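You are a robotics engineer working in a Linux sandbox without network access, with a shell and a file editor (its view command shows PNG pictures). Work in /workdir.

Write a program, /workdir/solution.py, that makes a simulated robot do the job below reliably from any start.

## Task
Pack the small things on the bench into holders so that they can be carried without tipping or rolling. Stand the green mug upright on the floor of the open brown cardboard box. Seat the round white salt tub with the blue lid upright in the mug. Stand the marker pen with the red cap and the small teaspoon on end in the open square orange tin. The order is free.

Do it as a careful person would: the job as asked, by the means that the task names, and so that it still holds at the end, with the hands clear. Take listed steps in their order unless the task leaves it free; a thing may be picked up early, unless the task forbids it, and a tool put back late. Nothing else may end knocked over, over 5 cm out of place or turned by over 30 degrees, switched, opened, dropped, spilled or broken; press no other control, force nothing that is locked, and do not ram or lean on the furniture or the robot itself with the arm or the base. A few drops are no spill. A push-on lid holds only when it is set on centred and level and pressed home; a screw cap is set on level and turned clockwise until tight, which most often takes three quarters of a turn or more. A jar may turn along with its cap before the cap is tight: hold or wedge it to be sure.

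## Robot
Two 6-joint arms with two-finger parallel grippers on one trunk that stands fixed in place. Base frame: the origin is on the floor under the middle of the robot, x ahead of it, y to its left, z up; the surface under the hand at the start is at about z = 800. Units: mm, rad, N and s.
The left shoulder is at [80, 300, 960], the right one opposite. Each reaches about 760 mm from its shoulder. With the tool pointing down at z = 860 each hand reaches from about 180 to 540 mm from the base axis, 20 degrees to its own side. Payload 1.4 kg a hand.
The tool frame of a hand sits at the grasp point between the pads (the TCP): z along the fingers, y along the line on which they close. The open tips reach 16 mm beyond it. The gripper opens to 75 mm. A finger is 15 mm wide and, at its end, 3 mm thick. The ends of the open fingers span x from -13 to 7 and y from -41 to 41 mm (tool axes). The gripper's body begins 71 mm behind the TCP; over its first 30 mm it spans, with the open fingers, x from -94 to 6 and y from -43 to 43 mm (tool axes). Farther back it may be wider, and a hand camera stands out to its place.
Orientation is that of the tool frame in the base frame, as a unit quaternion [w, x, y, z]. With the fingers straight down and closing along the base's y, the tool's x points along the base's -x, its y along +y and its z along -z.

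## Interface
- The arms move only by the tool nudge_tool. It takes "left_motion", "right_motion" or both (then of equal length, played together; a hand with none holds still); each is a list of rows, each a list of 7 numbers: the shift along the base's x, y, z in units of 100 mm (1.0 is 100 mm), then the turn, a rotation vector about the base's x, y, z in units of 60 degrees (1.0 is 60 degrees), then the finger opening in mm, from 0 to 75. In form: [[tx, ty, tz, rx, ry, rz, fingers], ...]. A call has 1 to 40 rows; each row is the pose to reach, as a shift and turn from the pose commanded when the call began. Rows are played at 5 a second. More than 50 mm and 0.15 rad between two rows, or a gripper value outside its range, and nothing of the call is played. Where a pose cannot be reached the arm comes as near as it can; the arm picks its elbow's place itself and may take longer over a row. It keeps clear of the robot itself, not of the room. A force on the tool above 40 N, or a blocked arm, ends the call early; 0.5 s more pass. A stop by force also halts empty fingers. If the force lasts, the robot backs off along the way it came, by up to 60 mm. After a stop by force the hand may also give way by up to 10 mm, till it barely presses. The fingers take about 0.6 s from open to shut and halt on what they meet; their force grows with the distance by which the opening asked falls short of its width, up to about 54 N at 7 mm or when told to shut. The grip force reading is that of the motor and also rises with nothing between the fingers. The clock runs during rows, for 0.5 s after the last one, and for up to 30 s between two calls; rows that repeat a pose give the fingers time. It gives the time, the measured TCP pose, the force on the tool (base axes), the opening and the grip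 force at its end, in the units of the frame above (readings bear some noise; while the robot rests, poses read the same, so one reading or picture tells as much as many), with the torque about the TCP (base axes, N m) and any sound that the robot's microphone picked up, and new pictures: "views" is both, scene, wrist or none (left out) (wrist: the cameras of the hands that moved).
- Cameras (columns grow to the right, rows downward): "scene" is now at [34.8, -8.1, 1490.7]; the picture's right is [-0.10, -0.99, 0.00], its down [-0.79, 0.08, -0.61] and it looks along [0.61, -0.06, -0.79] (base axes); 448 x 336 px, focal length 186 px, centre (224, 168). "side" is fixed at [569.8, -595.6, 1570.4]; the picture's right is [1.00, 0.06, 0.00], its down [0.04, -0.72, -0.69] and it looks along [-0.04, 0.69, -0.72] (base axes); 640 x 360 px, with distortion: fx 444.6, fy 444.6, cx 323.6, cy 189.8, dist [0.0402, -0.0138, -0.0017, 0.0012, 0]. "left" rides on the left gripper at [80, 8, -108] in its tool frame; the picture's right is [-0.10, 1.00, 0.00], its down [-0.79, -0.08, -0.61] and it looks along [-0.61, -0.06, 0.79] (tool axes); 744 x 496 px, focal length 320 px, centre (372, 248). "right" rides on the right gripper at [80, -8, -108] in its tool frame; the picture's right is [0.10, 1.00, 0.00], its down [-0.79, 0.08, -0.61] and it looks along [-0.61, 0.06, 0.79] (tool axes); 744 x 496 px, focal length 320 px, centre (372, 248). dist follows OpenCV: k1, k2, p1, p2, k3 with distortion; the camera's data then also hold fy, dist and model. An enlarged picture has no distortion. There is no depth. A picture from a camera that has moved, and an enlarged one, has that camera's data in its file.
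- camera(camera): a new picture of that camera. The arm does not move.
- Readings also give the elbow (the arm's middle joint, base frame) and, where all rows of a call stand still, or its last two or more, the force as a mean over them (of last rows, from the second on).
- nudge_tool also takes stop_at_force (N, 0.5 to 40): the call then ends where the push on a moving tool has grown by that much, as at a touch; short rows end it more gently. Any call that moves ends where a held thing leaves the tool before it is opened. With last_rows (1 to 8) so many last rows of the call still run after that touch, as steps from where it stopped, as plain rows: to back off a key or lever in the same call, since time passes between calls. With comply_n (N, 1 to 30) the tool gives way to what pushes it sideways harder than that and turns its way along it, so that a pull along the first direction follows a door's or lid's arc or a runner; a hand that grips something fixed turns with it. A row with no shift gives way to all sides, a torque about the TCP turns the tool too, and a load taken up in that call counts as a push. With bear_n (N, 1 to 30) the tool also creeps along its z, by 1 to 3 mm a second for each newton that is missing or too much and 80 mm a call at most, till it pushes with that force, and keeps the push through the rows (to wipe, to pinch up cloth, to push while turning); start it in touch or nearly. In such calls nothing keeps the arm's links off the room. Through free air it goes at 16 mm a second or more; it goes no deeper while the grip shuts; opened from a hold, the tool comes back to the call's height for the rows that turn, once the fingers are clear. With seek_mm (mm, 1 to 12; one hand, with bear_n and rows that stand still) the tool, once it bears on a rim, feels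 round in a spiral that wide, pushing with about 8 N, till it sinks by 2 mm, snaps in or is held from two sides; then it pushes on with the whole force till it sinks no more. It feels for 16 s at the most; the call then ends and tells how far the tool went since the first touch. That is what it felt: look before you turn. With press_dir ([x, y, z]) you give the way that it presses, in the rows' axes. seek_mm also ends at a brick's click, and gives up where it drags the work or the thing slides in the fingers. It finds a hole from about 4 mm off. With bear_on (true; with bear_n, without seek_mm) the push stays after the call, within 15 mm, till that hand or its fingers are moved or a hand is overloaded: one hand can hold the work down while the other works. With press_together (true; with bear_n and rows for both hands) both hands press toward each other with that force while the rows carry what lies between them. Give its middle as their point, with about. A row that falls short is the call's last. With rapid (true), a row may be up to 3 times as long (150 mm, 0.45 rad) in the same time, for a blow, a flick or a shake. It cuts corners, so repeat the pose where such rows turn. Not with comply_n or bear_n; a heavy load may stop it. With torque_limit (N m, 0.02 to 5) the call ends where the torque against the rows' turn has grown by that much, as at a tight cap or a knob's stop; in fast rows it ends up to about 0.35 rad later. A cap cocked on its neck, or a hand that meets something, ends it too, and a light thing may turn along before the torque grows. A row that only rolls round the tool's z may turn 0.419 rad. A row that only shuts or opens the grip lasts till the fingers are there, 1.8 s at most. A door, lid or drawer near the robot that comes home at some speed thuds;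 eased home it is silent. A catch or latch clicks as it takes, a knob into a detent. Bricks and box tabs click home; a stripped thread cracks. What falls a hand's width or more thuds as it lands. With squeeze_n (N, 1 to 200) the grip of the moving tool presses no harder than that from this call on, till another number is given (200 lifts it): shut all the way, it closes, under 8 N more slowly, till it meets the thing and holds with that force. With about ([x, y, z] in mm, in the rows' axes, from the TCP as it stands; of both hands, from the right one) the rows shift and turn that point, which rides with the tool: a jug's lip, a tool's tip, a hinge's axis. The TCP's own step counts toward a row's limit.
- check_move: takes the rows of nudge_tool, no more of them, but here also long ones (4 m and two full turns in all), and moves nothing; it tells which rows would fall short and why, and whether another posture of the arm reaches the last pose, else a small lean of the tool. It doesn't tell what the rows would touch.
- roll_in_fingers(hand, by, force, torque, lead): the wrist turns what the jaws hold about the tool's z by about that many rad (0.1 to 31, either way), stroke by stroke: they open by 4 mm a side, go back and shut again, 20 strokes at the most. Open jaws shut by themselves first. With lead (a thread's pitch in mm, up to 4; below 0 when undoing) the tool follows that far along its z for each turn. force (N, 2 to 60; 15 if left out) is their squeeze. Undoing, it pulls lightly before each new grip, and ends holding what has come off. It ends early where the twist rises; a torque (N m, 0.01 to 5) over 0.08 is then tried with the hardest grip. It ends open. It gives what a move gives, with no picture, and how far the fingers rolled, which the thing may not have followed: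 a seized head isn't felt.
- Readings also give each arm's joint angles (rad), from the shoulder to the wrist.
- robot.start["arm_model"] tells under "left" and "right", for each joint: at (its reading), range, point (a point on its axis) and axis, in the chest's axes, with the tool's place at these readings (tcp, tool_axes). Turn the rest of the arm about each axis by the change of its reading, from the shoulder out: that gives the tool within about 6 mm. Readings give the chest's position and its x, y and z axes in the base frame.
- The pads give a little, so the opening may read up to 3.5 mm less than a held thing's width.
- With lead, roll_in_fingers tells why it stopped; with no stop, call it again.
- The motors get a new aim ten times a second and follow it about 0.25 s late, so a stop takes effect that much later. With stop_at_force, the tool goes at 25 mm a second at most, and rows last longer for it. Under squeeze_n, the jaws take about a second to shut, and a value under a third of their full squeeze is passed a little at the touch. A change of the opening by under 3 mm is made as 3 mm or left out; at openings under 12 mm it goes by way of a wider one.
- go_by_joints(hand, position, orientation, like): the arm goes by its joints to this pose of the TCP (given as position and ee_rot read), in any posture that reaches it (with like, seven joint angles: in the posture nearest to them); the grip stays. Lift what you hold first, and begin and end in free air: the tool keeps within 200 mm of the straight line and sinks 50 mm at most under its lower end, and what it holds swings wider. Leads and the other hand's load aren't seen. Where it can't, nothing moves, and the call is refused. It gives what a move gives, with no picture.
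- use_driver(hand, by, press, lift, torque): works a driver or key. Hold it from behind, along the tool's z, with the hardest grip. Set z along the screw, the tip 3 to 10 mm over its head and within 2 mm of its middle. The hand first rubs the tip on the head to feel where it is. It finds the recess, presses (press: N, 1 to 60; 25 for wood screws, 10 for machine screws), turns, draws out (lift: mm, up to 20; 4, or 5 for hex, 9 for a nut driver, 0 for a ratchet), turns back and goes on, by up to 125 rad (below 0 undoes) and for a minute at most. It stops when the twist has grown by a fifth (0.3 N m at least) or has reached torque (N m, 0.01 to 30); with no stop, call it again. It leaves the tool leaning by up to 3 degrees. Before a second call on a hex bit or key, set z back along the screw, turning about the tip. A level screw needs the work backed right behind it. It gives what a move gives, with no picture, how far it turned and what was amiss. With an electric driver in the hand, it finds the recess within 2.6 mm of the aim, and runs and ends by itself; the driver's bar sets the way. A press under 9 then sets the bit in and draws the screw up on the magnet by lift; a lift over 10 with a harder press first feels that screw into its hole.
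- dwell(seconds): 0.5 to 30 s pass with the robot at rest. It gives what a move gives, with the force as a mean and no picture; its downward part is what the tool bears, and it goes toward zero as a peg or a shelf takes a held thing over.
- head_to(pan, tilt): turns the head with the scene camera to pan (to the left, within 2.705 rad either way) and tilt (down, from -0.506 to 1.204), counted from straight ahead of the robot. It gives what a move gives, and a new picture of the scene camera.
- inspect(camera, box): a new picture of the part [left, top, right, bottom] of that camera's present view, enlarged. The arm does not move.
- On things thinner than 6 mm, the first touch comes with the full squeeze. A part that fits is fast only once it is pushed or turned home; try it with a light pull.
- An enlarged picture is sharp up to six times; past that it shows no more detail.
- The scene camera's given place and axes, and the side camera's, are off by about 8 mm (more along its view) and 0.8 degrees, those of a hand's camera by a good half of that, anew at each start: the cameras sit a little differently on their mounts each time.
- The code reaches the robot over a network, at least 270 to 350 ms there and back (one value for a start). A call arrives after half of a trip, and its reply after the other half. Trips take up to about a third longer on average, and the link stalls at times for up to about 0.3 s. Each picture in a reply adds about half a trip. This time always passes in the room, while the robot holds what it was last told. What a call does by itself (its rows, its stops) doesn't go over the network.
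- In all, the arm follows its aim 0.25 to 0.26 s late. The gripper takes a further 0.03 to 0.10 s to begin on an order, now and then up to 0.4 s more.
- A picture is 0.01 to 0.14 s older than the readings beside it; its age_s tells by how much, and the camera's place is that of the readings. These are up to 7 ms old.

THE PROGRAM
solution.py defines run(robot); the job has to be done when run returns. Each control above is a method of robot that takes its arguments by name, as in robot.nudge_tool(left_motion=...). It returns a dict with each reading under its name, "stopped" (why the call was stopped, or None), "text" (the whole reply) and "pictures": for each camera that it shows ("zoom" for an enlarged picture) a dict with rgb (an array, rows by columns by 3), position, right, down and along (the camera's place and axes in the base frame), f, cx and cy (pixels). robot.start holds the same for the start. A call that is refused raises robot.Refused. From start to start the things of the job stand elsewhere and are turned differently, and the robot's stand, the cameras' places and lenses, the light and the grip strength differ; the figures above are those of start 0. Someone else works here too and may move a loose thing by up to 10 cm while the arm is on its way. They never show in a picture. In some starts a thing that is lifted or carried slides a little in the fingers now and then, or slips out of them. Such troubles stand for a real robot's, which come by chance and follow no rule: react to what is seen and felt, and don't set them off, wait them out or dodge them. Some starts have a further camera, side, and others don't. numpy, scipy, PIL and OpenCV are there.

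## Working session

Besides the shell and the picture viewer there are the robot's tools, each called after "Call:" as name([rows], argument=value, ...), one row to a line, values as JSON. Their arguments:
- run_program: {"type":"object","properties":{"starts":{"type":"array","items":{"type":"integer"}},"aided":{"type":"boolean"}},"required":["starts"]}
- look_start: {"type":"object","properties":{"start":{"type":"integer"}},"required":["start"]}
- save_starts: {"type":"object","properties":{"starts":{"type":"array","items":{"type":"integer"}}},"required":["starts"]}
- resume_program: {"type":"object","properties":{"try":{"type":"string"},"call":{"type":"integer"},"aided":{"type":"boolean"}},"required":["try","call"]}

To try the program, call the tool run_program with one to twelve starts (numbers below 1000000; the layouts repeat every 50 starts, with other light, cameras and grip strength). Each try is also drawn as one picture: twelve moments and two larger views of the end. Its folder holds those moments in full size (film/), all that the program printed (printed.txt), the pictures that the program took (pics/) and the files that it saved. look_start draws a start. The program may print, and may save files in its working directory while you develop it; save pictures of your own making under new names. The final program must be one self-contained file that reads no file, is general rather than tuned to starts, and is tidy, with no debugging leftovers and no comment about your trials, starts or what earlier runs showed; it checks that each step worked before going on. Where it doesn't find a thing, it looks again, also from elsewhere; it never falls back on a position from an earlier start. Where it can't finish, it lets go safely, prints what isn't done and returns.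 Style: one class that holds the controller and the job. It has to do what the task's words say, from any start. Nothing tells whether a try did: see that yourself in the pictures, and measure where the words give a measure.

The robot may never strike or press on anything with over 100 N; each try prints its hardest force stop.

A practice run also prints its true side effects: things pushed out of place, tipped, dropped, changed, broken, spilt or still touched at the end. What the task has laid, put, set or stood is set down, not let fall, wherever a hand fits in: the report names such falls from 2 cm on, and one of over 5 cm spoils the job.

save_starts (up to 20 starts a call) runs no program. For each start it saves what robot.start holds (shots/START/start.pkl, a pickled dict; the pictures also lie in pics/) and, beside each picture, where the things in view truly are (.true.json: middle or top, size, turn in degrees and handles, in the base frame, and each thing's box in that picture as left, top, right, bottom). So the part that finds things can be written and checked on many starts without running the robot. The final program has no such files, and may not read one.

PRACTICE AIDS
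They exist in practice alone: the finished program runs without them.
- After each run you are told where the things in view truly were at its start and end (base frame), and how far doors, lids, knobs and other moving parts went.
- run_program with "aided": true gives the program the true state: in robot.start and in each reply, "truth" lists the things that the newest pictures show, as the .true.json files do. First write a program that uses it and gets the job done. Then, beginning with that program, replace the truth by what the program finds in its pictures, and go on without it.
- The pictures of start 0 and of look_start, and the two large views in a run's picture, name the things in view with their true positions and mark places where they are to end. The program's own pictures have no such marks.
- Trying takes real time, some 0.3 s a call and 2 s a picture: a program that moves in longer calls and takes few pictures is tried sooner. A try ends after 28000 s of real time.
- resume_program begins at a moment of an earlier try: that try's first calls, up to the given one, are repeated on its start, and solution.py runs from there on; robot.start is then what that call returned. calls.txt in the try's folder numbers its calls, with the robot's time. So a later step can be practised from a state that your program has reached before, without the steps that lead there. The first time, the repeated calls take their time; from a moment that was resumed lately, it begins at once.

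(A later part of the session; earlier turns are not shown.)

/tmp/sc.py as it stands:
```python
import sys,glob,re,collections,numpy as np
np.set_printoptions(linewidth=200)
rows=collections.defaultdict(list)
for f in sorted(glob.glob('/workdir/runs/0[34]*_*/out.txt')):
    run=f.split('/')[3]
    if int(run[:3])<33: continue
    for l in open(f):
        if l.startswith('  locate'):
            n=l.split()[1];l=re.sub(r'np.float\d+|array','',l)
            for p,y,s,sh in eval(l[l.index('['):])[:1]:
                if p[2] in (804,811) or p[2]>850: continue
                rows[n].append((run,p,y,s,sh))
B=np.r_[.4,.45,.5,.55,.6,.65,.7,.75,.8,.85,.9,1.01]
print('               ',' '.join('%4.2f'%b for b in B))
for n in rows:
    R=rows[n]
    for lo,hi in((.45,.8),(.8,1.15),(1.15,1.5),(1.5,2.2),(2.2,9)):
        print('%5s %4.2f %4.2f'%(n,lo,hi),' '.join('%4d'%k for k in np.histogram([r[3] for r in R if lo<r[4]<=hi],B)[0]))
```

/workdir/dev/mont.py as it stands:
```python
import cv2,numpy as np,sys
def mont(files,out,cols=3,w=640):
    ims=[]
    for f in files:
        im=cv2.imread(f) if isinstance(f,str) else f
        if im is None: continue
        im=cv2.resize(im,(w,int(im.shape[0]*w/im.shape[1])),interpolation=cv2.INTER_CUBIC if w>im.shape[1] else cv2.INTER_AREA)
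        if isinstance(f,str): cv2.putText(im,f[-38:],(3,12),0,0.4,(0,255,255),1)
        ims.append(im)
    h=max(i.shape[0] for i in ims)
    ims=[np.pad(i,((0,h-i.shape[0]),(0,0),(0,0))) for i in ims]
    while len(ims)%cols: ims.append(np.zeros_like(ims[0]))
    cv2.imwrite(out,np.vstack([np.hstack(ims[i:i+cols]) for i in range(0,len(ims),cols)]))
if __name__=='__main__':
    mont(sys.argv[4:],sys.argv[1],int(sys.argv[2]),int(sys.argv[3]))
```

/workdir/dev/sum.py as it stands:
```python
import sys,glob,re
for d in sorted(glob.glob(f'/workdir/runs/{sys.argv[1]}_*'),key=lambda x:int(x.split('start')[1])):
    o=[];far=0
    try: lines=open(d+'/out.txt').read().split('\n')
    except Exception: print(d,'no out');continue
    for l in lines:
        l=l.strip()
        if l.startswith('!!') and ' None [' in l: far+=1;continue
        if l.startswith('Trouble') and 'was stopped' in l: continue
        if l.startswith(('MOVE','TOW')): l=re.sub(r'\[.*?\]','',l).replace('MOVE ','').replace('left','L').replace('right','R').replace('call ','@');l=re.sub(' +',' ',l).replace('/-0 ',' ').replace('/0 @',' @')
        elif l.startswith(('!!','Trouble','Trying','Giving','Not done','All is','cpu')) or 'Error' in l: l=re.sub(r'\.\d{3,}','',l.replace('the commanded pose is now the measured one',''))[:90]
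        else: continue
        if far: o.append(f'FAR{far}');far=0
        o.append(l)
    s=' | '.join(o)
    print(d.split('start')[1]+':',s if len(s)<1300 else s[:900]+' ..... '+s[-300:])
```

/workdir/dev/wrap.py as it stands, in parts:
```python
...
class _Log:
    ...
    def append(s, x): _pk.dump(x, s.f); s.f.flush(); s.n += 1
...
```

Call:
run_program(starts=[222,224,226,227,232,233,234,235])

```text
start 222: the program ran to its end; ended at 613 s after 419 calls; force stops 0; side effects: none; picture: runs/050_start222/film.png
truly, at the start (base frame, mm): mug middle [646.0, 16.0, 847.0], turned -18.0 degrees; bag box top [541.0, 232.0, 804.0], turned -111.0 degrees; salt tub middle [314.0, 165.0, 861.0], turned -31.0 degrees; marker pen middle [390.0, 37.0, 809.0], turned 143.0 degrees; black tea tin middle [374.0, -152.0, 856.0], turned -74.0 degrees; teaspoon middle [359.0, -242.0, 807.0], turned -176.0 degrees; box for folded bags middle [541.0, 232.0, 845.0], turned -111.0 degrees; rubber stamp middle [530.0, -540.0, 839.0], turned -90.0 degrees; flour scoop middle [660.0, -395.0, 821.0], turned 0.0 degrees; lid middle [680.0, -230.0, 809.0], turned -90.0 degrees; ink pad middle [540.0, -670.0, 808.0], turned -90.0 degrees; cereal bowl middle [730.0, -560.0, 834.0], turned -90.0 degrees
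truly, at the end (base frame, mm): mug middle [533.0, 254.0, 851.0], turned -3.0 degrees; bag box top [541.0, 232.0, 804.0], turned -111.0 degrees; salt tub middle [520.0, 255.0, 872.0], turned -14.0 degrees; marker pen middle [413.0, -205.0, 872.0], turned 57.0 degrees; black tea tin middle [421.0, -185.0, 856.0], turned -71.0 degrees; teaspoon middle [413.0, -165.0, 871.0], turned 120.0 degrees; box for folded bags middle [541.0, 232.0, 845.0], turned -111.0 degrees; rubber stamp middle [530.0, -540.0, 839.0], turned -90.0 degrees; plastic bag middle [858.0, 308.0, 813.0], its own corners [[778.0, 111.0, 800.0], [977.0, 131.0, 818.0], [895.0, 554.0, 810.0], [760.0, 529.0, 804.0]], 71% lying open; flour scoop middle [660.0, -395.0, 821.0], turned 0.0 degrees; ink pad middle [540.0, -670.0, 808.0], turned -90.0 degrees
truly, parts that move: price checker switch turns from -7 (shut) to 7 (open) degrees: -7 at the start, -7 to -7 on the way, -7 at the end

start 224: the program ran to its end; ended at 1040 s after 777 calls; force stops 0; side effects: none; picture: runs/050_start224/film.png
truly, at the start (base frame, mm): mug middle [730.0, -122.0, 847.0], turned -65.0 degrees; bag box top [655.0, 103.0, 804.0], turned 22.0 degrees; salt tub middle [278.0, 187.0, 861.0], turned 101.0 degrees; marker pen middle [324.0, -84.0, 809.0], turned 26.0 degrees; black tea tin middle [481.0, -138.0, 856.0], turned -69.0 degrees; teaspoon middle [426.0, -339.0, 807.0], turned 63.0 degrees; box for folded bags middle [655.0, 103.0, 845.0], turned 22.0 degrees; lid middle [730.0, -280.0, 809.0], turned -90.0 degrees; flour scoop middle [710.0, -445.0, 821.0], turned 0.0 degrees; rubber stamp middle [580.0, -590.0, 839.0], turned -90.0 degrees; left packing bench drawer middle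 [573.0, 88.0, 672.0], slid to 0.0 (shut 0.0, open 620.0)
truly, at the end (base frame, mm): mug middle [642.0, 116.0, 851.0], turned -51.0 degrees; bag box top [655.0, 103.0, 804.0], turned 22.0 degrees; salt tub middle [633.0, 127.0, 872.0], turned -159.0 degrees; marker pen middle [503.0, -145.0, 871.0], turned -29.0 degrees; black tea tin middle [481.0, -138.0, 856.0], turned -69.0 degrees; teaspoon middle [460.0, -145.0, 872.0], turned -157.0 degrees; box for folded bags middle [655.0, 103.0, 845.0], turned 22.0 degrees; rubber stamp middle [580.0, -590.0, 839.0], turned -90.0 degrees
truly, parts that move: left packing bench drawer slides from 0 (shut) to 620 (open) mm: 0 at the start, 0 to 0 on the way, 0 at the end; price checker switch turns from -7 (shut) to 7 (open) degrees: -7 at the start, -7 to -7 on the way, -7 at the end; right packing bench drawer slides from 0 (shut) to 620 (open) mm: 0 at the start, 0 to 0 on the way, 0 at the end

start 226: the program ran to its end; ended at 564 s after 425 calls; force stops 0; side effects: none; picture: runs/050_start226/film.png
truly, at the start (base frame, mm): mug middle [675.0, -127.0, 847.0], turned -91.0 degrees; bag box top [620.0, 320.0, 804.0], turned 121.0 degrees; salt tub middle [355.0, 180.0, 861.0], turned -62.0 degrees; marker pen middle [537.0, 150.0, 809.0], turned -18.0 degrees; black tea tin middle [439.0, 2.0, 856.0], turned -178.0 degrees; teaspoon middle [378.0, -122.0, 807.0], turned 63.0 degrees; box for folded bags middle [620.0, 320.0, 845.0], turned 121.0 degrees; rubber stamp middle [630.0, -490.0, 839.0], turned -90.0 degrees; left packing bench drawer middle [623.0, 188.0, 672.0], slid to 0.0 (shut 0.0, open 620.0); flour scoop middle [760.0, -345.0, 821.0], turned 0.0 degrees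; right packing bench drawer middle [623.0, -528.0, 672.0], slid to 0.0 (shut 0.0, open 620.0); ink pad middle [640.0, -620.0, 808.0], turned -90.0 degrees; lid middle [780.0, -180.0, 809.0], turned -90.0 degrees
truly, at the end (base frame, mm): mug middle [632.0, 338.0, 851.0], turned -20.0 degrees; bag box top [620.0, 320.0, 804.0], turned 121.0 degrees; salt tub middle [618.0, 345.0, 872.0], turned -40.0 degrees; marker pen middle [424.0, -13.0, 871.0], turned 47.0 degrees; black tea tin middle [438.0, 2.0, 856.0], turned -179.0 degrees; teaspoon middle [454.0, 16.0, 873.0], turned 19.0 degrees; box for folded bags middle [620.0, 320.0, 845.0], turned 121.0 degrees; rubber stamp middle [630.0, -490.0, 839.0], turned -90.0 degrees
truly, parts that move: left packing bench drawer slides from 0 (shut) to 620 (open) mm: 0 at the start, 0 to 0 on the way, 0 at the end; right packing bench drawer slides from 0 (shut) to 620 (open) mm: 0 at the start, 0 to 0 on the way, 0 at the end; price checker switch turns from -7 (shut) to 7 (open) degrees: -7 at the start, -7 to -7 on the way, -7 at the end

start 227: the program ran to its end; ended at 1180 s after 730 calls; force stops 0; side effects: none; picture: runs/050_start227/film.png
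truly, at the start (base frame, mm): mug middle [637.0, -70.0, 847.0], turned 170.0 degrees; salt tub middle [264.0, 170.0, 861.0], turned 123.0 degrees; marker pen middle [373.0, 113.0, 809.0], turned -87.0 degrees; black tea tin middle [420.0, -50.0, 856.0], turned -150.0 degrees; teaspoon middle [320.0, -341.0, 807.0], turned 150.0 degrees; box for folded bags middle [503.0, 339.0, 845.0], turned 124.0 degrees; rubber stamp middle [530.0, -540.0, 839.0], turned -90.0 degrees; flour scoop middle [660.0, -395.0, 821.0], turned 0.0 degrees; lid middle [680.0, -230.0, 809.0], turned -90.0 degrees; left packing bench drawer middle [523.0, 138.0, 672.0], slid to 0.0 (shut 0.0, open 620.0); ink pad middle [540.0, -670.0, 808.0], turned -90.0 degrees; cereal bowl middle [730.0, -560.0, 834.0], turned -90.0 degrees
truly, at the end (base frame, mm): mug middle [513.0, 374.0, 851.0], turned -137.0 degrees; bag box top [503.0, 339.0, 804.0], turned 124.0 degrees; salt tub middle [530.0, 388.0, 872.0], turned 172.0 degrees; marker pen middle [442.0, -57.0, 871.0], turned 173.0 degrees; black tea tin middle [420.0, -50.0, 856.0], turned -150.0 degrees; teaspoon middle [420.0, -38.0, 863.0], turned 0.0 degrees; box for folded bags middle [503.0, 339.0, 845.0], turned 124.0 degrees; rubber stamp middle [530.0, -540.0, 839.0], turned -90.0 degrees; flour scoop middle [660.0, -395.0, 821.0], turned 0.0 degrees
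truly, parts that move: left packing bench drawer slides from 0 (shut) to 620 (open) mm: 0 at the start, 0 to 0 on the way, 0 at the end; price checker switch turns from -7 (shut) to 7 (open) degrees: -7 at the start, -7 to -7 on the way, -7 at the end; right packing bench drawer slides from 0 (shut) to 620 (open) mm: 0 at the start, 0 to 0 on the way, 0 at the end; spray bottle trigger turns from 0 (shut) to 20 (open) degrees: -0 at the start, -0 to -0 on the way, -0 at the end
CRASH  1650, in _run2
    self.poses.pop('spoon')
    ~~~~~~~~~~~~~~^^^^^^^^^
KeyError: 'spoon'

start 232: the program ran to its end; ended at 685 s after 480 calls; force stops 0; side effects: none; picture: runs/050_start232/film.png
truly, at the start (base frame, mm): mug middle [632.0, -119.0, 847.0], turned -86.0 degrees; bag box top [601.0, 195.0, 804.0], turned -95.0 degrees; salt tub middle [378.0, 243.0, 861.0], turned -88.0 degrees; marker pen middle [332.0, 117.0, 809.0], turned 77.0 degrees; black tea tin middle [450.0, -107.0, 856.0], turned 37.0 degrees; teaspoon middle [501.0, -197.0, 807.0], turned -1.0 degrees; box for folded bags middle [601.0, 195.0, 845.0], turned -95.0 degrees; rubber stamp middle [630.0, -540.0, 839.0], turned -90.0 degrees; flour scoop middle [760.0, -395.0, 821.0], turned 0.0 degrees; lid middle [780.0, -230.0, 809.0], turned -90.0 degrees; left packing bench drawer middle [623.0, 138.0, 672.0], slid to 0.0 (shut 0.0, open 620.0); right packing bench drawer middle [623.0, -578.0, 672.0], slid to 0.0 (shut 0.0, open 620.0); ink pad middle [640.0, -670.0, 808.0], turned -90.0 degrees
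truly, at the end (base frame, mm): mug middle [603.0, 197.0, 851.0], turned -37.0 degrees; bag box top [601.0, 195.0, 804.0], turned -95.0 degrees; salt tub middle [592.0, 208.0, 872.0], turned -76.0 degrees; marker pen middle [429.0, -103.0, 871.0], turned -9.0 degrees; black tea tin middle [450.0, -107.0, 856.0], turned 37.0 degrees; teaspoon middle [442.0, -130.0, 872.0], turned -122.0 degrees; box for folded bags middle [601.0, 195.0, 845.0], turned -95.0 degrees; left packing bench drawer middle [623.0, 138.0, 672.0], slid to 0.0 (shut 0.0, open 620.0); rubber stamp middle [630.0, -540.0, 839.0], turned -90.0 degrees
truly, parts that move: left packing bench drawer slides from 0 (shut) to 620 (open) mm: 0 at the start, 0 to 0 on the way, 0 at the end; right packing bench drawer slides from 0 (shut) to 620 (open) mm: 0 at the start, 0 to 0 on the way, 0 at the end

start 233: the program ran to its end; ended at 649 s after 473 calls; force stops 0; side effects: none; picture: runs/050_start233/film.png
truly, at the start (base frame, mm): mug middle [723.0, -206.0, 847.0], turned -148.0 degrees; bag box top [581.0, 187.0, 804.0], turned -98.0 degrees; salt tub middle [322.0, 133.0, 861.0], turned 114.0 degrees; marker pen middle [323.0, -149.0, 809.0], turned 92.0 degrees; black tea tin middle [496.0, -309.0, 856.0], turned -52.0 degrees; teaspoon middle [313.0, -470.0, 807.0], turned -94.0 degrees; box for folded bags middle [581.0, 187.0, 845.0], turned -98.0 degrees; lid middle [730.0, -380.0, 809.0], turned -90.0 degrees; flour scoop middle [710.0, -545.0, 821.0], turned 0.0 degrees; left packing bench drawer middle [573.0, -12.0, 672.0], slid to 0.0 (shut 0.0, open 620.0); rubber stamp middle [580.0, -690.0, 839.0], turned -90.0 degrees
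truly, at the end (base frame, mm): mug middle [573.0, 173.0, 851.0], turned -127.0 degrees; salt tub middle [588.0, 185.0, 872.0], turned 131.0 degrees; marker pen middle [518.0, -314.0, 871.0], turned -1.0 degrees; black tea tin middle [496.0, -309.0, 856.0], turned -52.0 degrees; teaspoon middle [473.0, -305.0, 872.0], turned 176.0 degrees; box for folded bags middle [581.0, 187.0, 845.0], turned -98.0 degrees; millet bag middle [651.0, 756.0, 1045.0], turned -93.0 degrees
truly, parts that move: left packing bench drawer slides from 0 (shut) to 620 (open) mm: 0 at the start, 0 to 0 on the way, 0 at the end; price checker switch turns from -7 (shut) to 7 (open) degrees: -7 at the start, -7 to -7 on the way, -7 at the end; right packing bench drawer slides from 0 (shut) to 620 (open) mm: 0 at the start, 0 to 0 on the way, 0 at the end

start 234: the program ran to its end; ended at 666 s after 476 calls; force stops 0; side effects: none; picture: runs/050_start234/film.png
truly, at the start (base frame, mm): mug middle [657.0, 64.0, 847.0], turned -83.0 degrees; bag box top [733.0, 349.0, 804.0], turned 60.0 degrees; salt tub middle [440.0, 301.0, 861.0], turned -141.0 degrees; marker pen middle [524.0, 139.0, 809.0], turned 31.0 degrees; black tea tin middle [524.0, -128.0, 856.0], turned 103.0 degrees; teaspoon middle [417.0, -54.0, 807.0], turned -80.0 degrees; rubber stamp middle [630.0, -490.0, 839.0], turned -90.0 degrees; left packing bench drawer middle [623.0, 188.0, 672.0], slid to 0.0 (shut 0.0, open 620.0); box for folded bags middle [733.0, 349.0, 845.0], turned 60.0 degrees; flour scoop middle [760.0, -345.0, 821.0], turned 0.0 degrees; right packing bench drawer middle [623.0, -528.0, 672.0], slid to 0.0 (shut 0.0, open 620.0); ink pad middle [640.0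, -620.0, 808.0], turned -90.0 degrees; lid middle [780.0, -180.0, 809.0], turned -90.0 degrees
truly, at the end (base frame, mm): mug middle [713.0, 350.0, 851.0], turned -65.0 degrees; bag box top [733.0, 349.0, 804.0], turned 60.0 degrees; salt tub middle [708.0, 367.0, 872.0], turned -138.0 degrees; marker pen middle [509.0, -117.0, 870.0], turned -21.0 degrees; black tea tin middle [524.0, -128.0, 856.0], turned 104.0 degrees; teaspoon middle [506.0, -144.0, 871.0], turned -149.0 degrees; box for folded bags middle [733.0, 349.0, 845.0], turned 60.0 degrees; left packing bench drawer middle [623.0, 188.0, 672.0], slid to 0.0 (shut 0.0, open 620.0); rubber stamp middle [630.0, -490.0, 839.0], turned -90.0 degrees
truly, parts that move: left packing bench drawer slides from 0 (shut) to 620 (open) mm: 0 at the start, 0 to 0 on the way, 0 at the end; right packing bench drawer slides from 0 (shut) to 620 (open) mm: 0 at the start, 0 to 0 on the way, 0 at the end; price checker switch turns from -7 (shut) to 7 (open) degrees: -7 at the start, -7 to -7 on the way, -7 at the end; spray bottle trigger turns from 0 (shut) to 20 (open) degrees: -0 at the start, -0 to -0 on the way, -0 at the end

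start 235: the program ran to its end; ended at 594 s after 405 calls; force stops 0; side effects: none; picture: runs/050_start235/film.png
truly, at the start (base frame, mm): mug middle [743.0, -122.0, 847.0], turned 104.0 degrees; bag box top [681.0, 172.0, 804.0], turned -110.0 degrees; salt tub middle [410.0, 143.0, 861.0], turned -13.0 degrees; marker pen middle [350.0, -106.0, 809.0], turned 36.0 degrees; black tea tin middle [550.0, -255.0, 856.0], turned -11.0 degrees; teaspoon middle [400.0, -240.0, 807.0], turned -110.0 degrees; box for folded bags middle [681.0, 172.0, 845.0], turned -110.0 degrees; rubber stamp middle [630.0, -590.0, 839.0], turned -90.0 degrees; left packing bench drawer middle [623.0, 88.0, 672.0], slid to 0.0 (shut 0.0, open 620.0); lid middle [780.0, -280.0, 809.0], turned -90.0 degrees; flour scoop middle [760.0, -445.0, 821.0], turned 0.0 degrees
truly, at the end (base frame, mm): mug middle [650.0, 201.0, 851.0], turned 89.0 degrees; bag box top [681.0, 172.0, 804.0], turned -110.0 degrees; salt tub middle [652.0, 182.0, 872.0], turned -3.0 degrees; marker pen middle [569.0, -244.0, 872.0], turned 42.0 degrees; black tea tin middle [550.0, -255.0, 856.0], turned -10.0 degrees; teaspoon middle [528.0, -250.0, 872.0], turned 176.0 degrees; box for folded bags middle [681.0, 172.0, 845.0], turned -110.0 degrees
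truly, parts that move: left packing bench drawer slides from 0 (shut) to 620 (open) mm: 0 at the start, 0 to 0 on the way, 0 at the end; price checker switch turns from -7 (shut) to 7 (open) degrees: -7 at the start, -7 to -7 on the way, -7 at the end; right packing bench drawer slides from 0 (shut) to 620 (open) mm: 0 at the start, 0 to 0 on the way, 0 at the end
```

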